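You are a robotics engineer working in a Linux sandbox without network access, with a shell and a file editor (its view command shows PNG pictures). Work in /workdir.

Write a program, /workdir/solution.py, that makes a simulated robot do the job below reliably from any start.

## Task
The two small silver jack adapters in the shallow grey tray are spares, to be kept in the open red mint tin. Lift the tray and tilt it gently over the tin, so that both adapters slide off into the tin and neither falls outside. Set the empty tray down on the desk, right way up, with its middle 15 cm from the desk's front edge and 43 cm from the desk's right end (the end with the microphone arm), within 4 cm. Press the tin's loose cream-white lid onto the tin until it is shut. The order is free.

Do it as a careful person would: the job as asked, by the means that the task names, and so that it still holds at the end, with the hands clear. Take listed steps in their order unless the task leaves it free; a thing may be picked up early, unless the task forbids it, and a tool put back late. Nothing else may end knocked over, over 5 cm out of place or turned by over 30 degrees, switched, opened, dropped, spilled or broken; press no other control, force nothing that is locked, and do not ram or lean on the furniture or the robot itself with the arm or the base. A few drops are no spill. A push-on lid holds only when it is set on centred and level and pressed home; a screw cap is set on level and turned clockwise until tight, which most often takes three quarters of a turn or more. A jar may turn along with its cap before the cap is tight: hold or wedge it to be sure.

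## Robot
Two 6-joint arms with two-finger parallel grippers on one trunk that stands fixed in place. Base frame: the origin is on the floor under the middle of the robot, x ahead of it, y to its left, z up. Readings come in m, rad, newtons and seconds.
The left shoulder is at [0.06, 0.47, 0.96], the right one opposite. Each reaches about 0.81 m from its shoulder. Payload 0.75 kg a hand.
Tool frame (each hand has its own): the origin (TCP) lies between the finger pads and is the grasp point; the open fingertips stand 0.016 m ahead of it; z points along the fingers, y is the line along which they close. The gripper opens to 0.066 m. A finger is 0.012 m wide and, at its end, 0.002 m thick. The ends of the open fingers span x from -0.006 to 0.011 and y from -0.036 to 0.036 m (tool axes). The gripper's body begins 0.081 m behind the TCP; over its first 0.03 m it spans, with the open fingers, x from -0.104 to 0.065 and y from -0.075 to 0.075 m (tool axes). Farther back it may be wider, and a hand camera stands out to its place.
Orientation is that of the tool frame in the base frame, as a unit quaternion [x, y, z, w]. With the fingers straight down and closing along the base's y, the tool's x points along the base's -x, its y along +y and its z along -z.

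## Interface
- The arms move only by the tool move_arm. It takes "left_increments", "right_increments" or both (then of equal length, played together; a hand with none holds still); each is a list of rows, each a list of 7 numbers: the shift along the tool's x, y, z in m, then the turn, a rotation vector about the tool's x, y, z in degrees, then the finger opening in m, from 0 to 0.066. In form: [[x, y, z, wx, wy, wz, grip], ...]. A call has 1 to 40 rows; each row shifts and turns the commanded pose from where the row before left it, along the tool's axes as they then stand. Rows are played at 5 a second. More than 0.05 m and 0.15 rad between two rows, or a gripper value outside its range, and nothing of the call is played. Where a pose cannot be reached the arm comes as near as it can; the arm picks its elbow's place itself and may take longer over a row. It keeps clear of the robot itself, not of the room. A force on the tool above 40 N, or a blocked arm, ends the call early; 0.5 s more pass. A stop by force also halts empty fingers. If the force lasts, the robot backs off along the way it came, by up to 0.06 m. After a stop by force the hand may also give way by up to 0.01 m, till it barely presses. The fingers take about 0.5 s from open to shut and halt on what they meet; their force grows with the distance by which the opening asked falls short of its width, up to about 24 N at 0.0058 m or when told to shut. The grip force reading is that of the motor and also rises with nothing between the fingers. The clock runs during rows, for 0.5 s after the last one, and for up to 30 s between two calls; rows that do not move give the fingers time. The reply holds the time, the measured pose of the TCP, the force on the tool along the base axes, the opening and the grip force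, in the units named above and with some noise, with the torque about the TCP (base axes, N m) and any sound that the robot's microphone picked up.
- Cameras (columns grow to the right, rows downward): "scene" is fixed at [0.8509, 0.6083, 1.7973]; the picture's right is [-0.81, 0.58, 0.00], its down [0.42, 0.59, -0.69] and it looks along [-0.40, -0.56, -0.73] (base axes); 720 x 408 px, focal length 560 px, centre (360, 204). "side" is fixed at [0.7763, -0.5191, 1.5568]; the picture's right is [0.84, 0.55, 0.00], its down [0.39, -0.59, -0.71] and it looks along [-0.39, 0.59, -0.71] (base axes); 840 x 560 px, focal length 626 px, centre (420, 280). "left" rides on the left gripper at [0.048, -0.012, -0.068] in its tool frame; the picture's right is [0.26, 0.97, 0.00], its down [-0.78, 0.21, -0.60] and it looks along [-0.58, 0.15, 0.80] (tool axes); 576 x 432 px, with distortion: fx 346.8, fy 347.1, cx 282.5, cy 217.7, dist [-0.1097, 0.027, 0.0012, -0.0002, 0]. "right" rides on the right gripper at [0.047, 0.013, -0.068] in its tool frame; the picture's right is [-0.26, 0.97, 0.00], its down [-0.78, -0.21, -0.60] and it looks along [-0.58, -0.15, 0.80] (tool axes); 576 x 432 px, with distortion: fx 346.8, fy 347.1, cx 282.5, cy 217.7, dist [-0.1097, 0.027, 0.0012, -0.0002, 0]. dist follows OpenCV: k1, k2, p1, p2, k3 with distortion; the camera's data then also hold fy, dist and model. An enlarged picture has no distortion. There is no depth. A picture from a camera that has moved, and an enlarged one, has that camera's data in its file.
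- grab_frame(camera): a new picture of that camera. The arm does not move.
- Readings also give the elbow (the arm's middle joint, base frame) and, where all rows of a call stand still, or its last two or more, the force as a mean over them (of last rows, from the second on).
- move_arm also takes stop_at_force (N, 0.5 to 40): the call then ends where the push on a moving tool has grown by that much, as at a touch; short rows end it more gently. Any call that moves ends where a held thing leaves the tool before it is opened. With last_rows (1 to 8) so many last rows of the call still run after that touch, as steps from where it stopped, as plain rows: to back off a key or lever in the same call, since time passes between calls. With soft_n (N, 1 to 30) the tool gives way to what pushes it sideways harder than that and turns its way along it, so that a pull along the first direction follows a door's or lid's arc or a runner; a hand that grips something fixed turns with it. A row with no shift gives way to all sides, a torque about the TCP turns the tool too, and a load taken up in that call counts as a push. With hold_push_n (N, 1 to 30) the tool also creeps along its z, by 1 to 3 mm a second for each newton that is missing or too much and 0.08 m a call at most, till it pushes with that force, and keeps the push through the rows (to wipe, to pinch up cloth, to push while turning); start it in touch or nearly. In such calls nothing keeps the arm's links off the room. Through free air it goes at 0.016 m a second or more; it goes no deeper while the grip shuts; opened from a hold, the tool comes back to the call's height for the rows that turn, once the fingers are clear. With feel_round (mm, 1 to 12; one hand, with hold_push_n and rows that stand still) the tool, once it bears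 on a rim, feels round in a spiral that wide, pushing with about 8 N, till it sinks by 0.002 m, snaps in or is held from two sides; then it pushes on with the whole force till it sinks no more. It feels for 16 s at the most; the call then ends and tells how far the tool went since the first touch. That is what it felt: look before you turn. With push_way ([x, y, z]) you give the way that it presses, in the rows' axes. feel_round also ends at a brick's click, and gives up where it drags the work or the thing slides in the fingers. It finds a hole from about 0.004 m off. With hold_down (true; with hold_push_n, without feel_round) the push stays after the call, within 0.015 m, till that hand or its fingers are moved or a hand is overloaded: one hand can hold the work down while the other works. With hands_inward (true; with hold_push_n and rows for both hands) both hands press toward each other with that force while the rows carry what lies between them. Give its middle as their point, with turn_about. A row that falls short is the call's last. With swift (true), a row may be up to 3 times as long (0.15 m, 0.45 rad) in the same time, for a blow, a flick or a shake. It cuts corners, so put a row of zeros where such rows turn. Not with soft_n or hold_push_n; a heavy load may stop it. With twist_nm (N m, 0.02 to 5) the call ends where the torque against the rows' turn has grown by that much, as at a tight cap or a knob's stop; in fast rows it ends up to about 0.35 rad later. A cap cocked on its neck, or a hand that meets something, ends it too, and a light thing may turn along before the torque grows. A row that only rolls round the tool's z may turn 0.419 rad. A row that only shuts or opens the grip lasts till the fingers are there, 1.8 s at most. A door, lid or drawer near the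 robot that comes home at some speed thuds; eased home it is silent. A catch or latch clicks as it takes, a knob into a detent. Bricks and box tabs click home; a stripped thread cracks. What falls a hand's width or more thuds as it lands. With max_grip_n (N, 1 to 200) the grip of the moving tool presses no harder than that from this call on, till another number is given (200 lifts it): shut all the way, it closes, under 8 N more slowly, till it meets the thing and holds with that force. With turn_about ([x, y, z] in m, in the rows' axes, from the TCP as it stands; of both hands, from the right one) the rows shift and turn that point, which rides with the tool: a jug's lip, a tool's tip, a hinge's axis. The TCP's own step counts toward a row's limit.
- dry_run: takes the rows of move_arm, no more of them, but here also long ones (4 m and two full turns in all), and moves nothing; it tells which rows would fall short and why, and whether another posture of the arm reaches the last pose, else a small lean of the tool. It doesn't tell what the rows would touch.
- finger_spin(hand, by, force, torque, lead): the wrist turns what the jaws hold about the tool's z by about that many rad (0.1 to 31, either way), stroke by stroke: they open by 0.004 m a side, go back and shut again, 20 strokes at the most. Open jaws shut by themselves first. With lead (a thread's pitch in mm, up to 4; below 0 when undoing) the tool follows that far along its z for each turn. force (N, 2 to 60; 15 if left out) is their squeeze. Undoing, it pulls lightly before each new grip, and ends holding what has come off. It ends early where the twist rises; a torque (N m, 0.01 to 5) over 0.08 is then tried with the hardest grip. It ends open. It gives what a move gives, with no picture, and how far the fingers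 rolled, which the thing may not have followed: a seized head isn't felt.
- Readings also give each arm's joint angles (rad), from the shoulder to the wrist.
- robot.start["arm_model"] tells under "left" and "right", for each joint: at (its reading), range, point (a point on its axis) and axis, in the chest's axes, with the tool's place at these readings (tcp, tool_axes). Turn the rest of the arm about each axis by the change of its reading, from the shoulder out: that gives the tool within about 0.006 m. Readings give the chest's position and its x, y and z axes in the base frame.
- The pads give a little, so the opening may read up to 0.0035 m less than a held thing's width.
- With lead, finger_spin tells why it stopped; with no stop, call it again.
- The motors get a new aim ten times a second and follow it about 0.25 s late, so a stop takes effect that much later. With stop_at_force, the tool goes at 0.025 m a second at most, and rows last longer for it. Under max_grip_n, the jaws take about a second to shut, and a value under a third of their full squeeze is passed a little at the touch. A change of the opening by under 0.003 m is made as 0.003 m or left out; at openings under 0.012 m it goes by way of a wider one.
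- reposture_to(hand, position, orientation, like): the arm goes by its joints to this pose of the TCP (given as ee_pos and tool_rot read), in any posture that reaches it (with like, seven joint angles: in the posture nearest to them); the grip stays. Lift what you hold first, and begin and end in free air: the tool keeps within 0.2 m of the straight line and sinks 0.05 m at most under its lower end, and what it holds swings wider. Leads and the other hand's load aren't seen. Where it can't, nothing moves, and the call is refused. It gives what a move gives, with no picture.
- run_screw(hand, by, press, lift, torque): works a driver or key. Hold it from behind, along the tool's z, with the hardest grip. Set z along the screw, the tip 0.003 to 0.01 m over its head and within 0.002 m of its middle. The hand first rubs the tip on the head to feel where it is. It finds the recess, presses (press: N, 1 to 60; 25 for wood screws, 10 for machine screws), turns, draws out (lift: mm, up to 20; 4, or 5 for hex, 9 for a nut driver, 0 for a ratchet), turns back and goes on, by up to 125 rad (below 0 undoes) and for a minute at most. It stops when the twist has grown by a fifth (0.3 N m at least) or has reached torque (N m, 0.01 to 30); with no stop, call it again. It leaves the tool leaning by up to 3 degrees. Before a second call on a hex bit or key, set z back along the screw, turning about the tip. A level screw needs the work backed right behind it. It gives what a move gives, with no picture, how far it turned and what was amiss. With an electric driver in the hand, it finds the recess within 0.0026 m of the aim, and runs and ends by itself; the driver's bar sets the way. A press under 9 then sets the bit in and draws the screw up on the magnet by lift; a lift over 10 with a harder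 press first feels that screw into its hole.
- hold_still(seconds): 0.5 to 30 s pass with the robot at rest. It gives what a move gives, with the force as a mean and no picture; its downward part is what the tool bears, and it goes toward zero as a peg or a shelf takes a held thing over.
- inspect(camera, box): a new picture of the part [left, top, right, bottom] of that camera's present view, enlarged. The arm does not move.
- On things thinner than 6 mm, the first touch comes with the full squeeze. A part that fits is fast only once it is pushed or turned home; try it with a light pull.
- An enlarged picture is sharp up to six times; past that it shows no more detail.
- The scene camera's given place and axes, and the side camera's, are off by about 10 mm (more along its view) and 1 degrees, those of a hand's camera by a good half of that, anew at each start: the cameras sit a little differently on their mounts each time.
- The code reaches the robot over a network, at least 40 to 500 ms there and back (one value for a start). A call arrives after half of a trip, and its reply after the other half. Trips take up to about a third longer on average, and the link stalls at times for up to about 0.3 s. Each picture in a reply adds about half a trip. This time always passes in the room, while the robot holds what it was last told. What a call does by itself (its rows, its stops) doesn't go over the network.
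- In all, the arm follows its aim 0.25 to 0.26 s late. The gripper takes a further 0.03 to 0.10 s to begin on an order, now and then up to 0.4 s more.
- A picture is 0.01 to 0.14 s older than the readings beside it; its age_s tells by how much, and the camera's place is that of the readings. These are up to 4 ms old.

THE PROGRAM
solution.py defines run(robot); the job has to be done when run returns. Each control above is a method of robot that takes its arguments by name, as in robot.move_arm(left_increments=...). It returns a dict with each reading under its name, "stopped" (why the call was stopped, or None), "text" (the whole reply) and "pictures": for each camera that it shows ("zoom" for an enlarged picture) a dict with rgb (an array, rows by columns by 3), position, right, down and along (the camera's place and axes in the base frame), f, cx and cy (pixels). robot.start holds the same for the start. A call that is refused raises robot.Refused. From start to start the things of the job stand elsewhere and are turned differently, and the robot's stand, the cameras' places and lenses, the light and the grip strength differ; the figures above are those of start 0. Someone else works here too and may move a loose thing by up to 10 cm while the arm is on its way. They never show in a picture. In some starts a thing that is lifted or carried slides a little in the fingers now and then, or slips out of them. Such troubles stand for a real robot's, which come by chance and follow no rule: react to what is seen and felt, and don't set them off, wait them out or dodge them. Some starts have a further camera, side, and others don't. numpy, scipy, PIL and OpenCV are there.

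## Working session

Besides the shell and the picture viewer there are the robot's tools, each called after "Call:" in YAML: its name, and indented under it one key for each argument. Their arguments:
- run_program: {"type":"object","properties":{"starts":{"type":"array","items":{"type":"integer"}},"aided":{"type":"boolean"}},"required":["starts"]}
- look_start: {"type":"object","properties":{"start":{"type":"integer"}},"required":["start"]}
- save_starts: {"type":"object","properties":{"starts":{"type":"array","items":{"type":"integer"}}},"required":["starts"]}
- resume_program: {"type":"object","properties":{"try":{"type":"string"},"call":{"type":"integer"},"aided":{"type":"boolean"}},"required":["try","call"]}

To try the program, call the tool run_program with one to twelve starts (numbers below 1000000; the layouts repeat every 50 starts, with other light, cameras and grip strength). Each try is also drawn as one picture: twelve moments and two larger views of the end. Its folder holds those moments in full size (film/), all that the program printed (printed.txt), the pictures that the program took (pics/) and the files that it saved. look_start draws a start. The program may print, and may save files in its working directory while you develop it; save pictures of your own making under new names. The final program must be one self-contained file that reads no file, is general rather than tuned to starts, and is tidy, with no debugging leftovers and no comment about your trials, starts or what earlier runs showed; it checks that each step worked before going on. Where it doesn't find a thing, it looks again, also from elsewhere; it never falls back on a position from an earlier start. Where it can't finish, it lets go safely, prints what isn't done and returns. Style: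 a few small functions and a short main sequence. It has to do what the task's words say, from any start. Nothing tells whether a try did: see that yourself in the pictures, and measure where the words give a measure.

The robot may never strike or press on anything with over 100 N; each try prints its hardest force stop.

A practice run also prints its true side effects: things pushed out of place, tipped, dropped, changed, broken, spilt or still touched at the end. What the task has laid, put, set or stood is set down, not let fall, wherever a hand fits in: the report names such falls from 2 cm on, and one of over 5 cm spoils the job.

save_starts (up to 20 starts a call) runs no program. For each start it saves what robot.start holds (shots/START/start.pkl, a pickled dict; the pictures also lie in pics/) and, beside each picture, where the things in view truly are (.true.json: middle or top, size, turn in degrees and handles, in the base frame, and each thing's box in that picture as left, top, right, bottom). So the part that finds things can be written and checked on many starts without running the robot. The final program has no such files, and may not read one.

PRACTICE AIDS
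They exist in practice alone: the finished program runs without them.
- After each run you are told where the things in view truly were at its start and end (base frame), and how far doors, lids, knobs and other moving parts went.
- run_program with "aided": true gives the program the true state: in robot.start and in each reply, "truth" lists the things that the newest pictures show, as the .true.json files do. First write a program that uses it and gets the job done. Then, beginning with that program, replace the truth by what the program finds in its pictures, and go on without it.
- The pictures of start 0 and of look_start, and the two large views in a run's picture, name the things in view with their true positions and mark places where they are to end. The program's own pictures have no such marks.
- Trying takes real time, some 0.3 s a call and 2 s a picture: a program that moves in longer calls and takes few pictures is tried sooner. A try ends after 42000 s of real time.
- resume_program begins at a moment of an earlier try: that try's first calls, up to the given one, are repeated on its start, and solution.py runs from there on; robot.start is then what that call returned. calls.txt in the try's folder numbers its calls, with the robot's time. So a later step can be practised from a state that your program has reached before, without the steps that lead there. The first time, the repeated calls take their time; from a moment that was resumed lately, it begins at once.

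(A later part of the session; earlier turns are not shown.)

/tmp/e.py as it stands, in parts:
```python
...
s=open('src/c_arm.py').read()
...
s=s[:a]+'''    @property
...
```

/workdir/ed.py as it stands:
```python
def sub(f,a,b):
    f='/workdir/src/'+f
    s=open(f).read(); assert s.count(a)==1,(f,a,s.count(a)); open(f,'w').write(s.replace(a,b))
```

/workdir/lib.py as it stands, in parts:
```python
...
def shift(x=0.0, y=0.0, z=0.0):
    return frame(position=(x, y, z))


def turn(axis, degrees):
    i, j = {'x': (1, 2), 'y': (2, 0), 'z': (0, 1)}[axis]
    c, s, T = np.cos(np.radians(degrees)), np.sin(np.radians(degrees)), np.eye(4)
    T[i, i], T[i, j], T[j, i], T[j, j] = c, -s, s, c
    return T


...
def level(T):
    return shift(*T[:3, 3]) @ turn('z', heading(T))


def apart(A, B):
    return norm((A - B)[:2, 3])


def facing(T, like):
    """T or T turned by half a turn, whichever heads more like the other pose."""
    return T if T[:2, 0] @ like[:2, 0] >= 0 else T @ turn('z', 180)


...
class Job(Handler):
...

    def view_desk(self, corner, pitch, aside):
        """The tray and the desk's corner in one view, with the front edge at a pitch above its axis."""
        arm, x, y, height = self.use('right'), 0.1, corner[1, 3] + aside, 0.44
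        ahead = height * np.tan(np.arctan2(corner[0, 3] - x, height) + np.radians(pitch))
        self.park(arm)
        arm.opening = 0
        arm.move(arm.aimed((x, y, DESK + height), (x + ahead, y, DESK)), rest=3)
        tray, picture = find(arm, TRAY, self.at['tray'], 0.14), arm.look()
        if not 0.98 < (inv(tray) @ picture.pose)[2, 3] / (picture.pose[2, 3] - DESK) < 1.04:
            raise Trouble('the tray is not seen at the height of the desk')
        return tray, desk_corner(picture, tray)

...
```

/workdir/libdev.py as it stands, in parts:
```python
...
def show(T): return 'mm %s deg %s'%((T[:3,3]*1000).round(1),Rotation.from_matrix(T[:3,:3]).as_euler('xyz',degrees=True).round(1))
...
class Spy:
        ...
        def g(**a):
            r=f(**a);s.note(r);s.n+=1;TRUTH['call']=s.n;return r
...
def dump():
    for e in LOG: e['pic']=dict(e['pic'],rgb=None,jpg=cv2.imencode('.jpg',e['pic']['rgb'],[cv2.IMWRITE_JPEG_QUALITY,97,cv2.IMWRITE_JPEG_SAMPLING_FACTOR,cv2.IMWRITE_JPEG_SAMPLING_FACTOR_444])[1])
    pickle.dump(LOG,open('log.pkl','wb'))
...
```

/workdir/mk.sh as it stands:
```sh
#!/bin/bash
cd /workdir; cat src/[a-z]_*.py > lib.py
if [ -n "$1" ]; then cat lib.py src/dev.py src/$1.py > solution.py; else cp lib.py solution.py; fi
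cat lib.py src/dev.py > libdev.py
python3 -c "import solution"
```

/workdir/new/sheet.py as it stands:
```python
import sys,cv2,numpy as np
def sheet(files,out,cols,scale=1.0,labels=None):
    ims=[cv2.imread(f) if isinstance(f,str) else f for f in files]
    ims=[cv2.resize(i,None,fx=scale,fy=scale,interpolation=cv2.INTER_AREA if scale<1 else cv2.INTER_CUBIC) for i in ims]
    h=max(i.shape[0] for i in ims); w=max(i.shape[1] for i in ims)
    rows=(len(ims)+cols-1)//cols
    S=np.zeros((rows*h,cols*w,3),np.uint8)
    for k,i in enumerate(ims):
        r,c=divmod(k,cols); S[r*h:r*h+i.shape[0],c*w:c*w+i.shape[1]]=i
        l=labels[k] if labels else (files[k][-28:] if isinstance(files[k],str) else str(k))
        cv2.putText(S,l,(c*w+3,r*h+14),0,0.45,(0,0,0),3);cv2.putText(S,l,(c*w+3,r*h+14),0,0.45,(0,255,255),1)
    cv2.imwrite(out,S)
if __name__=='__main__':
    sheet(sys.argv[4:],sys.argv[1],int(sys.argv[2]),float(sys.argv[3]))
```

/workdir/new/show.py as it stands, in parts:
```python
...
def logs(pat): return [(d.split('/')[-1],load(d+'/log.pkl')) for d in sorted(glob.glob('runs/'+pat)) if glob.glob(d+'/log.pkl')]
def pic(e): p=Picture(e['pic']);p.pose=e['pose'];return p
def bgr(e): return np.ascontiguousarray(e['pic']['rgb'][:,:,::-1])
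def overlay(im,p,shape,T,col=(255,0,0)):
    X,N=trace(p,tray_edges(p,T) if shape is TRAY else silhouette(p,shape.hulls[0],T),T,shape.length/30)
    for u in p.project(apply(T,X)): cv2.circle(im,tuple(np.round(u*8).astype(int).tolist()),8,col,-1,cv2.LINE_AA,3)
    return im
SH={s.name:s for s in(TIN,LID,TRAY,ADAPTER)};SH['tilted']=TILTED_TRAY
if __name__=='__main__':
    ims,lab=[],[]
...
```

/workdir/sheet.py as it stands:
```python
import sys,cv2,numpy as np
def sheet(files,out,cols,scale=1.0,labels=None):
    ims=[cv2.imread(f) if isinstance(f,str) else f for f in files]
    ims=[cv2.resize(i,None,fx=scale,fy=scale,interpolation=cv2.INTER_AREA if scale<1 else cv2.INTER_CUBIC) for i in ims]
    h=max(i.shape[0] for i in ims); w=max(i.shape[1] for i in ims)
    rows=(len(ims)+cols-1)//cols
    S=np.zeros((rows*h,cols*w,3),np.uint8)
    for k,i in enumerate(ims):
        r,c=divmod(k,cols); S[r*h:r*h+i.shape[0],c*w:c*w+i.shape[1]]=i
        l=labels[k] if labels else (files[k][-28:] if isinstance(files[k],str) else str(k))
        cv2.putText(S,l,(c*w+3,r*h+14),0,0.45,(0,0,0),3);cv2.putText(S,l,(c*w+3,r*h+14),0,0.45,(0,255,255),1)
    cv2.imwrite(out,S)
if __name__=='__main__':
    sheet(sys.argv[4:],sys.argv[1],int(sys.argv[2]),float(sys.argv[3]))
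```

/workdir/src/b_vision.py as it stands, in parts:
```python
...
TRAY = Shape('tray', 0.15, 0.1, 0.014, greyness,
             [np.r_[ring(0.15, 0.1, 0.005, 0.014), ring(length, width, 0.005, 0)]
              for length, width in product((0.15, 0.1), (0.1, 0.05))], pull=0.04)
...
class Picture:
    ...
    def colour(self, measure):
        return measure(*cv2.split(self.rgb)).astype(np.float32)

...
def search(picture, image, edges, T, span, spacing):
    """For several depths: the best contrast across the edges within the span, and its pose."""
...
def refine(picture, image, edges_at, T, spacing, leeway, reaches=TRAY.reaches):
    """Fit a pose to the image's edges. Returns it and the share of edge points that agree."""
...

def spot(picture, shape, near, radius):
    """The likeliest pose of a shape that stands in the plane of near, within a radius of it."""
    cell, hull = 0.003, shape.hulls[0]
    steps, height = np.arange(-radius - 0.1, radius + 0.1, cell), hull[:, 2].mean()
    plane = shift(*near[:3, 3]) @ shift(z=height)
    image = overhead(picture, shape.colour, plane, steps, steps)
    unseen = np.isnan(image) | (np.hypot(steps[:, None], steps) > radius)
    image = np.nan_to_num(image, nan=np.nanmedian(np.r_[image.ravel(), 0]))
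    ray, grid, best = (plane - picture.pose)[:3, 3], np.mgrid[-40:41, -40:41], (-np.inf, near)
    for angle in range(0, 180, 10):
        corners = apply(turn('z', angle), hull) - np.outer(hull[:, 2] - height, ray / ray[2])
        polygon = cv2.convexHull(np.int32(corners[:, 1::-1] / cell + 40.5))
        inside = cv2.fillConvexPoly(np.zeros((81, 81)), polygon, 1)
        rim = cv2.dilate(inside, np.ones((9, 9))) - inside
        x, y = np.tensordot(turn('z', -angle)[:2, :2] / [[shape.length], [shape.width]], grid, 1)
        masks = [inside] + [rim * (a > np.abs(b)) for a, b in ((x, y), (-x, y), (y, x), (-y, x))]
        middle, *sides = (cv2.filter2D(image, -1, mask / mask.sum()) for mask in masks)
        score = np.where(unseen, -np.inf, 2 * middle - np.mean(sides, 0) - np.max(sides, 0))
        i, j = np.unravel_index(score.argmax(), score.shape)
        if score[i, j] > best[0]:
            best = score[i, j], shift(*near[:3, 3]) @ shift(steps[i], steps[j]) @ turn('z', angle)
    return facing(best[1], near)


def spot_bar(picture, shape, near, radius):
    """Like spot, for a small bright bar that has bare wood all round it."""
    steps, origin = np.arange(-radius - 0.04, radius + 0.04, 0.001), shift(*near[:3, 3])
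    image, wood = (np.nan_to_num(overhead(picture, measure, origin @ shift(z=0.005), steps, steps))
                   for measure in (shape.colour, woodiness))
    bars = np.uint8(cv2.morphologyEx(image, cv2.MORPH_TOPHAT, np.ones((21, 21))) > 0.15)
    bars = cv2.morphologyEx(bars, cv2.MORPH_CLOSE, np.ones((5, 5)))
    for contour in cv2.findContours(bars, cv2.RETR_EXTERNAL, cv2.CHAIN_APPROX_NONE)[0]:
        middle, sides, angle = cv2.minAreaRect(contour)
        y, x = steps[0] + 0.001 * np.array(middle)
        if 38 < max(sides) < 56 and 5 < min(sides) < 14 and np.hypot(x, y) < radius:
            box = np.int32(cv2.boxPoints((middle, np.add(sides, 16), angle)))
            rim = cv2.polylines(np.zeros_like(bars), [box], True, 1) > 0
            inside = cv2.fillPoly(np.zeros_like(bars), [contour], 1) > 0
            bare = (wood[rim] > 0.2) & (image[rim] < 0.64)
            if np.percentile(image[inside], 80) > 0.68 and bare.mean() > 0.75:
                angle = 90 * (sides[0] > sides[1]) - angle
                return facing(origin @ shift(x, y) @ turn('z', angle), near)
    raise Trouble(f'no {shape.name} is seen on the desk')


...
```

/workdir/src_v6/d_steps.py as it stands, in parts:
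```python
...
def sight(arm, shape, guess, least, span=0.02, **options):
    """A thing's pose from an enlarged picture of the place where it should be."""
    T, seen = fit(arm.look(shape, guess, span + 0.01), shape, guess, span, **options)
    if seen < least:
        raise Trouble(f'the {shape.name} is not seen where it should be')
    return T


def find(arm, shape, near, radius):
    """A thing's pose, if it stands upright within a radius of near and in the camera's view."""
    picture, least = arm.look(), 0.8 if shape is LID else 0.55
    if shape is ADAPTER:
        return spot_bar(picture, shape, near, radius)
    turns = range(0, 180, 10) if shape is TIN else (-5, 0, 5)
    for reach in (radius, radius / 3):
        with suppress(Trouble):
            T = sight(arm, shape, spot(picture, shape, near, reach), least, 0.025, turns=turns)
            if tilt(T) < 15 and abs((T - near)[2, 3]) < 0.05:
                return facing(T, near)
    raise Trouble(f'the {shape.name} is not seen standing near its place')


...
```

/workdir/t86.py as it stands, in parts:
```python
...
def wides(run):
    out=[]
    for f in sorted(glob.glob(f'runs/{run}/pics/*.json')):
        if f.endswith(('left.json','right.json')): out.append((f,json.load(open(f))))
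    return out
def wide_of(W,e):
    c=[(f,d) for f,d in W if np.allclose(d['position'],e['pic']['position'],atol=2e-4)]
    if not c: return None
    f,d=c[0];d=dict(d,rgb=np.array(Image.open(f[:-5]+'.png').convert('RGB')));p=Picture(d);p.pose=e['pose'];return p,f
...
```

```bash
cd /workdir; cat > e1.py <<'E'
from ed import sub
sub('b_vision.py','''def spot(picture, shape, near, radius):
    """The likeliest pose of a shape that stands in the plane of near, within a radius of it."""
''','''def spots(picture, shape, near, radius):
    """The likeliest poses of a shape that stands in the plane of near, within a radius of it."""
''')
sub('b_vision.py','''    unseen = np.isnan(image) | (np.hypot(steps[:, None], steps) > radius)
''','''    way = np.hypot(steps[:, None], steps) / radius
    weight = np.where(np.isnan(image) | (way > 1), 0, 1 - 0.3 * way ** 2)
''')
sub('b_vision.py','''    ray, grid, best = (plane - picture.pose)[:3, 3], np.mgrid[-40:41, -40:41], (-np.inf, near)
''','''    ray, grid, scores = (plane - picture.pose)[:3, 3], np.mgrid[-40:41, -40:41], []
''')
sub('b_vision.py','''        score = np.where(unseen, -np.inf, 2 * middle - np.mean(sides, 0) - np.max(sides, 0))
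        i, j = np.unravel_index(score.argmax(), score.shape)
        if score[i, j] > best[0]:
            best = score[i, j], shift(*near[:3, 3]) @ shift(steps[i], steps[j]) @ turn('z', angle)
    return facing(best[1], near)
''','''        scores.append(weight * (2 * middle - np.mean(sides, 0) - np.max(sides, 0)))
    for _ in range(3):
        if np.max(scores) > 0:
            k, i, j = np.unravel_index(np.argmax(scores), np.shape(scores))
            yield shift(*near[:3, 3]) @ shift(steps[i], steps[j]) @ turn('z', 10 * k)
            scores *= np.hypot(steps[:, None] - steps[i], steps - steps[j]) > 0.8 * shape.length
''')
sub('b_vision.py','Like spot, for','Like spots, for')
sub('d_steps.py','''    for reach in (radius, radius / 3):
        with suppress(Trouble):
            T = sight(arm, shape, spot(picture, shape, near, reach), least, 0.025, turns=turns)
''','''    for guess in spots(picture, shape, near, radius):
        with suppress(Trouble):
            T = sight(arm, shape, guess, least, 0.025, turns=turns)
''')
E
python3 e1.py; ./mk.sh log; cat > t87.py <<'E'
from t86 import *
from collections import Counter
rng=np.random.default_rng(0);C=Counter();S={}
for run,L in logs('04[3-5]*'):
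    W=wides(run)
    for i,e in enumerate(L):
        if e.get('shape') in('lid','tin','tray') and e['tag'] in('examine','search','view_desk','pour') and e['seen']>(.8 if e['shape']=='lid' else .6) and not(e['shape']=='lid' and e['T'][0,3]>.56):
            w=wide_of(W,e)
            if not w: continue
            T=level(e['T']);r=.14 if e['tag']!='search' else .25
            for k in range(2):
                a=rng.uniform(0,6.28);d=.09*k+.02;near=shift(d*np.cos(a),d*np.sin(a))@T
                ss=[apart(s,T)<.025 for s in spots(w[0],SH[e['shape']],near,r)]
                rank=ss.index(True) if True in ss else -1
                C[e['shape'],k,rank]+=1
                if rank<0: print(run,i,e['tag'],e['shape'],w[1][-14:],k,[round(apart(s,T)*1000) for s in spots(w[0],SH[e['shape']],near,r)])
print(sorted(C.items()))
E
time python3 t87.py | tail -30
```

```text
043_start8 31 pour tin 301_right.json 1 [26, 28, 179]
044_start10 20 examine tin /100_left.json 1 [29, 28, 136]
044_start11 63 examine tin /297_left.json 1 [26, 27, 131]
044_start19 21 pour tin 128_right.json 1 [26, 28, 145]
045_start14 51 examine tin /267_left.json 1 [25, 140, 33]
045_start17 51 examine tin /261_left.json 1 [28, 25, 81]
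045_start22 46 pour tin 205_right.json 1 [28, 25, 124]
045_start23 22 examine tin /103_left.json 1 [26, 29, 91]
[(('lid', 0, 0), 115), (('lid', 1, 0), 107), (('lid', 1, 1), 8), (('tin', 0, 0), 85), (('tin', 1, -1), 8), (('tin', 1, 0), 66), (('tin', 1, 1), 11), (('tray', 0, 0), 186), (('tray', 1, 0), 186)]
real	2m2.988s
user	2m0.853s
sys	0m1.763s
```

```bash
cd /workdir; cat > e1.py <<'E'
from ed import sub
sub('b_vision.py','''    way = np.hypot(steps[:, None], steps) / radius
    weight = np.where(np.isnan(image) | (way > 1), 0, 1 - 0.3 * way ** 2)
''','''    way = np.hypot(steps[:, None], steps) / radius
    free = ~np.isnan(image) & (way < 1)
''')
sub('b_vision.py','''        scores.append(weight * (2 * middle - np.mean(sides, 0) - np.max(sides, 0)))
    for _ in range(3):
        if np.max(scores) > 0:
            k, i, j = np.unravel_index(np.argmax(scores), np.shape(scores))
            yield shift(*near[:3, 3]) @ shift(steps[i], steps[j]) @ turn('z', 10 * k)
            scores *= np.hypot(steps[:, None] - steps[i], steps - steps[j]) > 0.8 * shape.length
''','''        scores.append(2 * middle - np.mean(sides, 0) - np.max(sides, 0))
    peaks = {}
    while len(peaks) < 3 and np.max(free * scores) > 0:
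        k, i, j = np.unravel_index(np.argmax(free * scores), np.shape(scores))
        peaks[steps[i], steps[j], 10 * k] = scores[k][i, j] * (1 - 0.3 * way[i, j] ** 2)
        free &= np.hypot(steps[:, None] - steps[i], steps - steps[j]) > 0.8 * shape.length
    return [shift(*near[:3, 3]) @ shift(x, y) @ turn('z', angle)
            for x, y, angle in sorted(peaks, key=peaks.get, reverse=True)]
''')
E
python3 e1.py; ./mk.sh log; time python3 t87.py | tail -30
```

```text
044_start10 20 examine tin /100_left.json 1 [29, 28, 136]
044_start14 131 examine tin /689_left.json 1 [27, 26, 109]
044_start16 33 examine tin /172_left.json 1 [26, 27, 114]
044_start19 21 pour tin 128_right.json 1 [26, 28, 145]
045_start14 51 examine tin /267_left.json 1 [29, 25, 140]
045_start23 22 examine tin /103_left.json 1 [28, 26, 91]
[(('lid', 0, 0), 115), (('lid', 1, 0), 107), (('lid', 1, 1), 8), (('tin', 0, 0), 85), (('tin', 1, -1), 6), (('tin', 1, 0), 71), (('tin', 1, 1), 7), (('tin', 1, 2), 1), (('tray', 0, 0), 186), (('tray', 1, 0), 186)]
real	1m59.777s
user	1m57.607s
sys	0m2.095s
```

```bash
cd /workdir; for s in 21 4 22 23 24 26; do echo == $s; awk '$1<=60' runs/045_start$s/trace.txt | grep -E 'view_desk|DESK|TRAY' | cut -c1-130; done
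```

```text
== 21
12 #3 view_desk tray 0.72 499,-141,820/-4,-0,87 G -25,-16,20 E 48,-11,19/-3
13 DESK (27, 0.29) tray rel 162,546,0/0,0,90 true 160,550
17 TRAY miss False true 160,550
21 #7 view_desk tray 0.55 522,-124,787/-0,-3,89 G 4,5,-13 E 72,6,-13/-1
22 view_desk TROUBLE the tray is not seen at the height of the desk
26 #8 view_desk tray 0.74 497,-156,808/-3,1,87 G -12,-16,8 E 47,-26,8/-3
27 DESK (30, 0.24) tray rel 162,546,0/0,0,90 true 160,550
42 TRAY miss 111,38,0/0,0,25 true 160,550
== 4
12 #3 view_desk tray 0.74 400,-202,773/2,2,88 G 12,3,-27 E 0,-22,-27/-2
13 DESK (27, 0.29) tray rel 162,546,0/0,0,90 true 160,550
17 TRAY miss False true 160,550
21 #7 view_desk tray 0.53 398,-203,774/2,2,88 G 9,1,-26 E -2,-23,-26/-2
22 #8 view_desk tray 0.53 399,-202,772/2,2,88 G 9,2,-28 E -1,-22,-28/-2
22 view_desk TROUBLE the tray is not seen standing near its place
26 #9 view_desk tray 0.73 396,-186,780/3,0,88 G 7,-0,-20 E -4,-6,-20/-2
27 DESK (30, 0.24) tray rel 162,546,0/0,0,90 true 160,550
42 TRAY miss 110,38,0/0,0,25 true 160,550
== 22
12 #3 view_desk tray 0.47 418,-108,799/-2,-1,85 G 0,-3,-1 E 18,22,-1/-5
13 #4 view_desk tray 0.46 418,-108,799/-2,-1,85 G -1,-3,-1 E 17,22,-1/-5
13 view_desk TROUBLE the tray is not seen standing near its place
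17 #5 view_desk tray 0.42 428,-110,789/-4,1,84 G 10,-8,-11 E 28,20,-11/-6
18 #6 view_desk tray 0.48 435,-87,781/-4,3,83 G 17,15,-19 E 35,44,-19/-7
18 view_desk TROUBLE the tray is not seen standing near its place
22 #7 view_desk tray 0.67 430,-103,806/-3,-1,85 G -9,-7,6 E 30,27,6/-5
23 DESK (30, 0.24) tray rel 164,556,0/0,0,89 true 160,550
27 TRAY miss False true 160,550
31 #11 view_desk tray 0.17 318,-83,795/2,0,175 G -6,-1,-5 E -82,47,-5/85
32 #12 view_desk tray 0.04 378,-112,789/-2,2,111 G 5,-9,-11 E -23,18,-11/21
32 view_desk TROUBLE the tray is not seen standing near its place
36 #13 view_desk tray 0.77 402,-114,802/1,-3,87 G -7,-5,2 E 2,15,2/-3
37 DESK (33, 0.32) tray rel 162,542,0/0,0,89 true 160,550
41 TRAY miss False true 160,550
45 #17 view_desk tray 0.19 311,-222,786/4,-1,86 G 1,-0,-14 E -89,-92,-14/-4
46 #18 view_desk tray 0.03 351,-107,792/-1,-1,166 G -7,12,-8 E -49,22,-8/76
46 view_desk TROUBLE the tray is not seen standing near its place
59 #22 view_desk tray 0.46 424,-102,788/0,-4,87 G 6,4,-12 E 24,27,-12/-3
60 #23 view_desk tray 0.46 417,-111,802/-2,-0,84 G -2,-5,2 E 16,19,2/-6
60 view_desk TROUBLE the tray is not seen standing near its place
== 23
12 #3 view_desk tray 0.75 430,-141,769/3,1,91 G 13,7,-31 E -19,-11,-31/1
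13 DESK (27, 0.29) tray rel 160,544,0/0,0,90 true 160,550
17 TRAY miss False true 160,550
21 #7 view_desk tray 0.56 415,-148,785/0,4,88 G -2,-2,-15 E -35,-17,-15/-2
22 DESK (27, 0.28) tray rel 148,520,0/0,0,88 true 160,550
26 TRAY miss False true 160,550
30 #11 view_desk tray 0.57 415,-142,784/0,3,89 G 4,1,-16 E -35,-12,-16/-1
31 DESK (30, 0.24) tray rel 148,526,0/0,0,89 true 160,550
46 TRAY miss 86,42,0/0,0,25 true 160,550
== 24
12 #3 view_desk tray 0.69 463,-147,786/-1,3,91 G 4,-0,-14 E 13,-17,-14/1
13 DESK (27, 0.29) tray rel 160,546,-0/0,0,90 true 160,550
17 TRAY miss False true 160,550
22 #7 view_desk tray 0.69 457,-150,780/-0,3,91 G 12,3,-20 E 7,-19,-20/1
23 DESK (27, 0.28) tray rel 160,546,0/0,0,90 true 160,550
38 TRAY miss 111,41,0/0,0,29 true 160,550
== 26
12 #3 view_desk tray 0.74 438,-136,779/4,-2,87 G 9,6,-21 E -11,-7,-21/-3
13 DESK (27, 0.29) tray rel 162,544,0/0,0,90 true 160,550
17 TRAY miss False true 160,550
22 #7 view_desk tray 0.75 438,-144,777/4,-1,87 G 5,6,-23 E -11,-14,-23/-3
23 DESK (27, 0.28) tray rel 162,546,0/0,0,90 true 160,550
39 TRAY miss 106,43,0/0,0,19 true 160,550
```

```bash
cd /workdir; cat > t88.py <<'E'
from show import *
ims=[];lab=[]
for run,idx in(('045_start21',(3,7)),('045_start4',(3,7)),('045_start23',(3,7,11)),('045_start22',(3,7))):
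    L=logs(run)[0][1]
    for i in idx:
        e=L[i];im=bgr(e);overlay(im,pic(e),TRAY,e['T']);ims.append(im);lab.append(f"{run[4:]} {i} {e['seen']:.2f}")
sheet(ims,'v/a.png',3,.8,lab)
E
python3 t88.py
```

```text
(no output)
```

View /workdir/v/a.png

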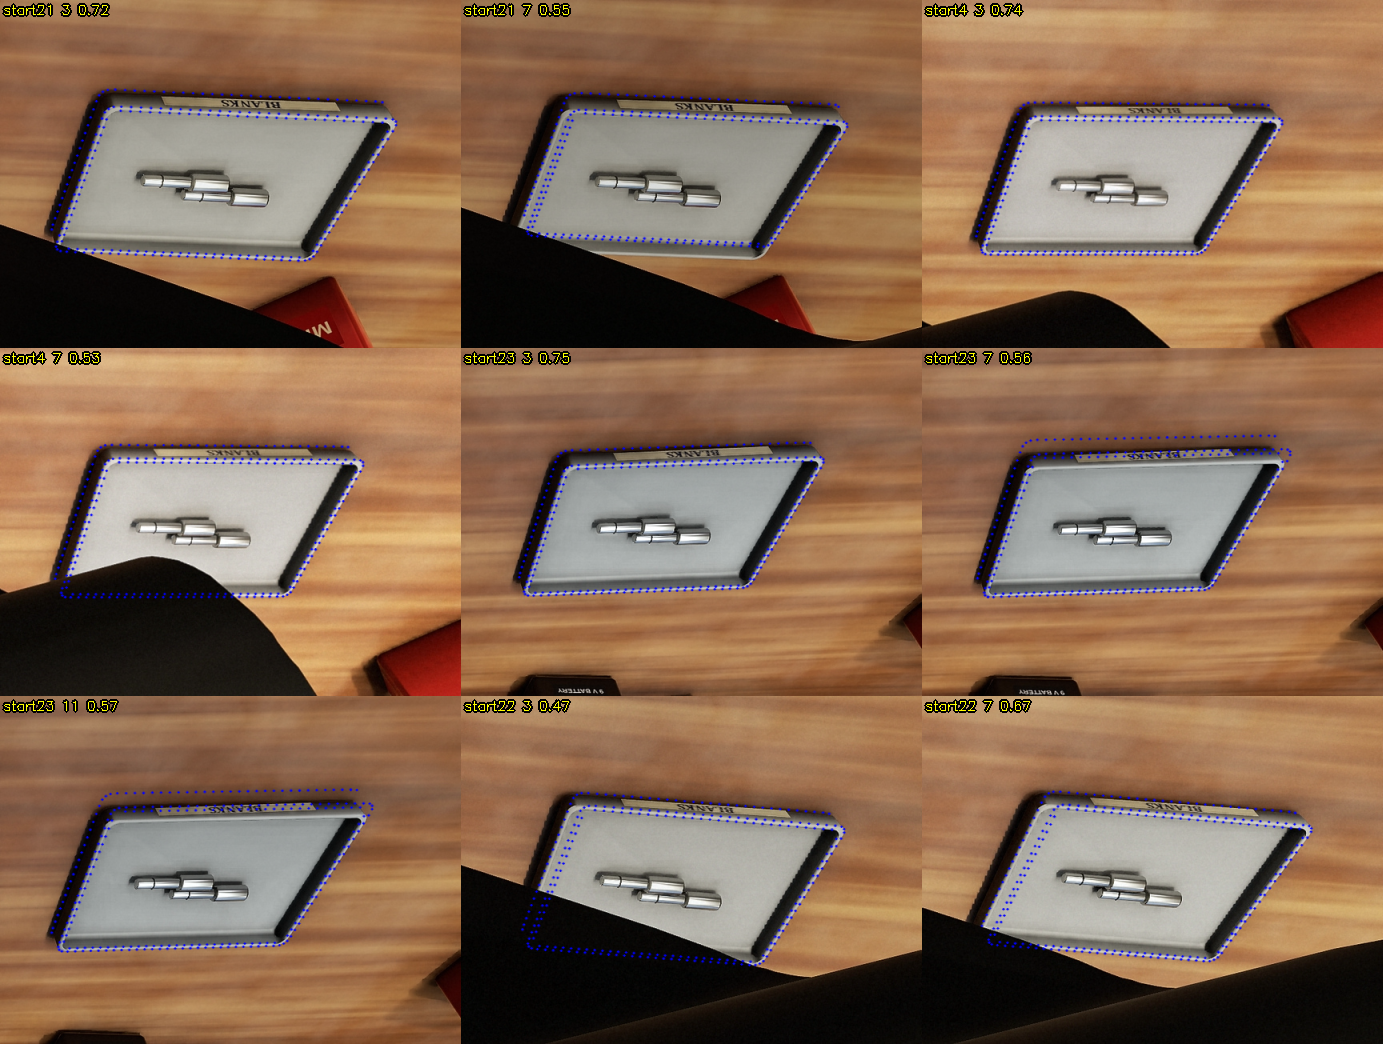

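```bash
cd /workdir; cat > t88.py <<'E'
from t86 import *
ims=[];lab=[]
for run,idx in(('045_start21',(3,7,8)),('045_start4',(3,7,9)),('045_start22',(3,7,13))):
    L=logs(run)[0][1];W=wides(run)
    for i in idx:
        e=L[i];p,f=wide_of(W,e);im=cv2.imread(f[:-5]+'.png');ims.append(im);lab.append(f"{run[4:]} {i} {e['seen']:.2f}")
sheet(ims,'v/a.png',3,.8,lab)
E
python3 t88.py
```

```text
(no output)
```

View /workdir/v/a.png

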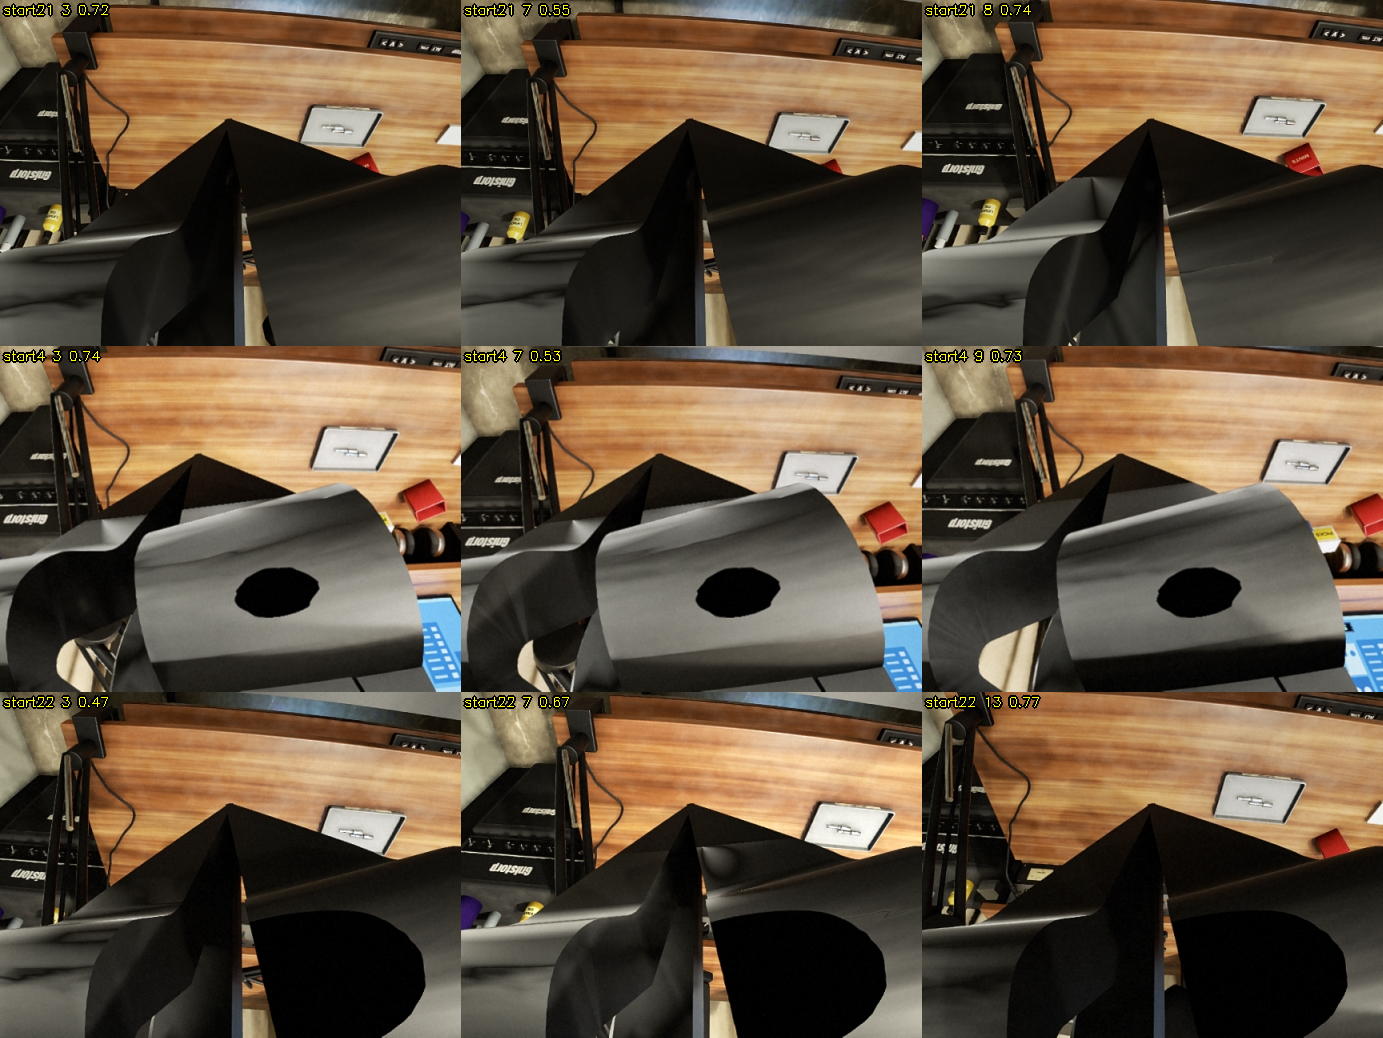

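```bash
cd /workdir; cat > t89.py <<'E'
from show import *
L=logs('045_start23')[0][1]
for i in (3,7,11):
    e=L[i];p=pic(e);shape=TRAY;guess=e['guess'];span=e['span'];turns=e['turns']
    image, spacing = p.colour(shape.colour), shape.length / 12
    leeway=(0.03, 0.03, 0.03, .08,.08,.08);W=p.colour(whiteness)
    print(i,show(guess))
    for h,hull in enumerate(shape.hulls):
        edges_at = partial(outline, p, hull, shape.rim)
        starts = [s for T in (guess @ turn('z', a) for a in turns) for s in search(p, image, edges_at(T), T, span, spacing)]
        starts = sorted(starts, key=lambda s: -s[0])[:13]
        F=[refine(p, image, edges_at, T, spacing / 4, leeway) for _, T in starts]
        G=[refine(p, W, partial(tray_edges,p), T, spacing / 4, leeway,(5,3,3)) for T,_ in F]
        H=[refine(p, W, partial(tray_edges,p), T, spacing / 4, leeway,(12,8,5,3,3)) for T,_ in F]
        print('  ',h,'grey',sorted({round(s,2) for _,s in F})[::-1],'white',sorted({round(s,2) for _,s in G})[::-1],'wide',sorted({round(s,2) for _,s in H})[::-1])
E
python3 t89.py
```

```text
3 mm [ 417.4 -147.8  800. ] deg [ 0.  0. 90.]
   0 grey [np.float64(0.9), np.float64(0.89), np.float64(0.64), np.float64(0.43), np.float64(0.4), np.float64(0.29), np.float64(0.28)] white [np.float64(0.58), np.float64(0.51), np.float64(0.37), np.float64(0.36), np.float64(0.25), np.float64(0.14), np.float64(0.13)] wide [np.float64(0.71), np.float64(0.57), np.float64(0.51), np.float64(0.47), np.float64(0.46), np.float64(0.15), np.float64(0.14)]
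   1 grey [np.float64(0.74), np.float64(0.72), np.float64(0.68), np.float64(0.61), np.float64(0.57), np.float64(0.56), np.float64(0.55), np.float64(0.37)] white [np.float64(0.56), np.float64(0.5), np.float64(0.45), np.float64(0.41), np.float64(0.37), np.float64(0.33), np.float64(0.32)] wide [np.float64(0.57), np.float64(0.56), np.float64(0.52), np.float64(0.39), np.float64(0.37), np.float64(0.36), np.float64(0.35)]
   2 grey [np.float64(0.91), np.float64(0.9), np.float64(0.7), np.float64(0.69), np.float64(0.46), np.float64(0.44), np.float64(0.38)] white [np.float64(0.61), np.float64(0.57), np.float64(0.54), np.float64(0.42), np.float64(0.38), np.float64(0.35), np.float64(0.32)] wide [np.float64(0.75), np.float64(0.57), np.float64(0.48), np.float64(0.42), np.float64(0.38)]
   3 grey [np.float64(0.87), np.float64(0.85), np.float64(0.69)] white [np.float64(0.57), np.float64(0.42), np.float64(0.41)] wide [np.float64(0.57), np.float64(0.56), np.float64(0.41)]
7 mm [ 417.3 -146.   800. ] deg [ 0.  0. 90.]
   0 grey [np.float64(0.9), np.float64(0.44), np.float64(0.41), np.float64(0.38), np.float64(0.29)] white [np.float64(0.58), np.float64(0.46), np.float64(0.37), np.float64(0.16), np.float64(0.14)] wide [np.float64(0.71), np.float64(0.52), np.float64(0.45), np.float64(0.41), np.float64(0.15)]
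   1 grey [np.float64(0.72), np.float64(0.69), np.float64(0.68), np.float64(0.67), np.float64(0.66), np.float64(0.65), np.float64(0.57), np.float64(0.56), np.float64(0.41)] white [np.float64(0.56), np.float64(0.52), np.float64(0.5), np.float64(0.46), np.float64(0.42), np.float64(0.4), np.float64(0.36), np.float64(0.33)] wide [np.float64(0.57), np.float64(0.56), np.float64(0.52), np.float64(0.37), np.float64(0.36)]
   2 grey [np.float64(0.9), np.float64(0.7), np.float64(0.46), np.float64(0.45), np.float64(0.38)] white [np.float64(0.75), np.float64(0.61), np.float64(0.43), np.float64(0.38), np.float64(0.37), np.float64(0.32)] wide [np.float64(0.75), np.float64(0.47), np.float64(0.42), np.float64(0.38)]
   3 grey [np.float64(0.86), np.float64(0.85), np.float64(0.7), np.float64(0.57)] white [np.float64(0.57), np.float64(0.56), np.float64(0.42), np.float64(0.41)] wide [np.float64(0.75), np.float64(0.57), np.float64(0.42), np.float64(0.41)]
11 mm [ 411.  -143.3  800. ] deg [  0.   0. 100.]
   0 grey [np.float64(0.9), np.float64(0.66), np.float64(0.65), np.float64(0.41), np.float64(0.4), np.float64(0.37), np.float64(0.11), np.float64(0.1)] white [np.float64(0.59), np.float64(0.38), np.float64(0.36), np.float64(0.17), np.float64(0.16), np.float64(0.12), np.float64(0.11)] wide [np.float64(0.71), np.float64(0.45), np.float64(0.44), np.float64(0.36), np.float64(0.25), np.float64(0.14), np.float64(0.12)]
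   1 grey [np.float64(0.63), np.float64(0.56), np.float64(0.55), np.float64(0.54), np.float64(0.53), np.float64(0.3), np.float64(0.28), np.float64(0.27), np.float64(0.2), np.float64(0.17)] white [np.float64(0.39), np.float64(0.35), np.float64(0.32), np.float64(0.22), np.float64(0.15), np.float64(0.11)] wide [np.float64(0.73), np.float64(0.52), np.float64(0.38), np.float64(0.36), np.float64(0.35), np.float64(0.33), np.float64(0.32), np.float64(0.12)]
   2 grey [np.float64(0.9), np.float64(0.7), np.float64(0.38), np.float64(0.37), np.float64(0.36), np.float64(0.35), np.float64(0.19), np.float64(0.18), np.float64(0.14)] white [np.float64(0.61), np.float64(0.55), np.float64(0.35), np.float64(0.19), np.float64(0.17), np.float64(0.15), np.float64(0.13), np.float64(0.1)] wide [np.float64(0.75), np.float64(0.74), np.float64(0.48), np.float64(0.43), np.float64(0.16), np.float64(0.1)]
   3 grey [np.float64(0.87), np.float64(0.86), np.float64(0.69), np.float64(0.67), np.float64(0.66), np.float64(0.6), np.float64(0.24), np.float64(0.17), np.float64(0.13)] white [np.float64(0.57), np.float64(0.56), np.float64(0.4), np.float64(0.39), np.float64(0.35), np.float64(0.17), np.float64(0.11)] wide [np.float64(0.65), np.float64(0.57), np.float64(0.4), np.float64(0.39), np.float64(0.19), np.float64(0.13)]
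```

```bash
cd /workdir; cat > t89.py <<'E'
from show import *
from multiprocessing import Pool
E=[(run,i,e) for run,L in logs('04[3-5]*') for i,e in enumerate(L) if e.get('shape')=='tray' and 'guess' in e and e['seen']>.1]
def job(k):
    run,i,e=E[k];p=pic(e);shape=TRAY;guess=e['guess'];span=e['span'];turns=e['turns'];sw=e['sway']
    image, spacing = p.colour(shape.colour), shape.length / 12
    leeway=(0.03, 0.03, 0.03, sw,sw,sw);W=p.colour(whiteness);F=[]
    for h,hull in enumerate(shape.hulls):
        edges_at = partial(outline, p, hull, shape.rim)
        starts = [s for T in (guess @ turn('z', a) for a in turns) for s in search(p, image, edges_at(T), T, span, spacing)]
        starts = sorted(starts, key=lambda s: -s[0])[:4 + 3 * len(turns[:4])]
        F+=[refine(p, image, edges_at, T, spacing / 4, leeway) for _, T in starts]
    out=[]
    for R in((5,3,3),(8,5,3,3),(12,8,5,3,3)):
        G=[refine(p, W, partial(tray_edges,p), T, spacing / 4, leeway,R) for T,_ in F]
        out.append(max(G,key=lambda g:g[1]-.04*(norm((g[0]-guess)[:3,3])/span)**2))
    return run,i,e['tag'],out
if __name__=='__main__':
    print(len(E));R=Pool(2).map(job,range(len(E)));pickle.dump(R,open('v/t89.pkl','wb'))
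    for run,i,tag,o in R:
        b=max(o,key=lambda g:g[1]);d=[norm((g[0]-b[0])[:3,3])*1000 for g in o]
        if max(d)>4: print(run,i,tag,['%.2f/%.0f'%(g[1],x) for g,x in zip(o,d)])
    for tag in {r[2] for r in R}: print(tag,[np.percentile([r[3][k][1] for r in R if r[2]==tag],[0,5,25,50]).round(2).tolist() for k in range(3)])
E
time OMP_NUM_THREADS=1 OPENBLAS_NUM_THREADS=1 python3 t89.py
```

```text
648
Still running in the background as job /tmp/bash_jobs.1000/69957625954c (pid 5276).
```

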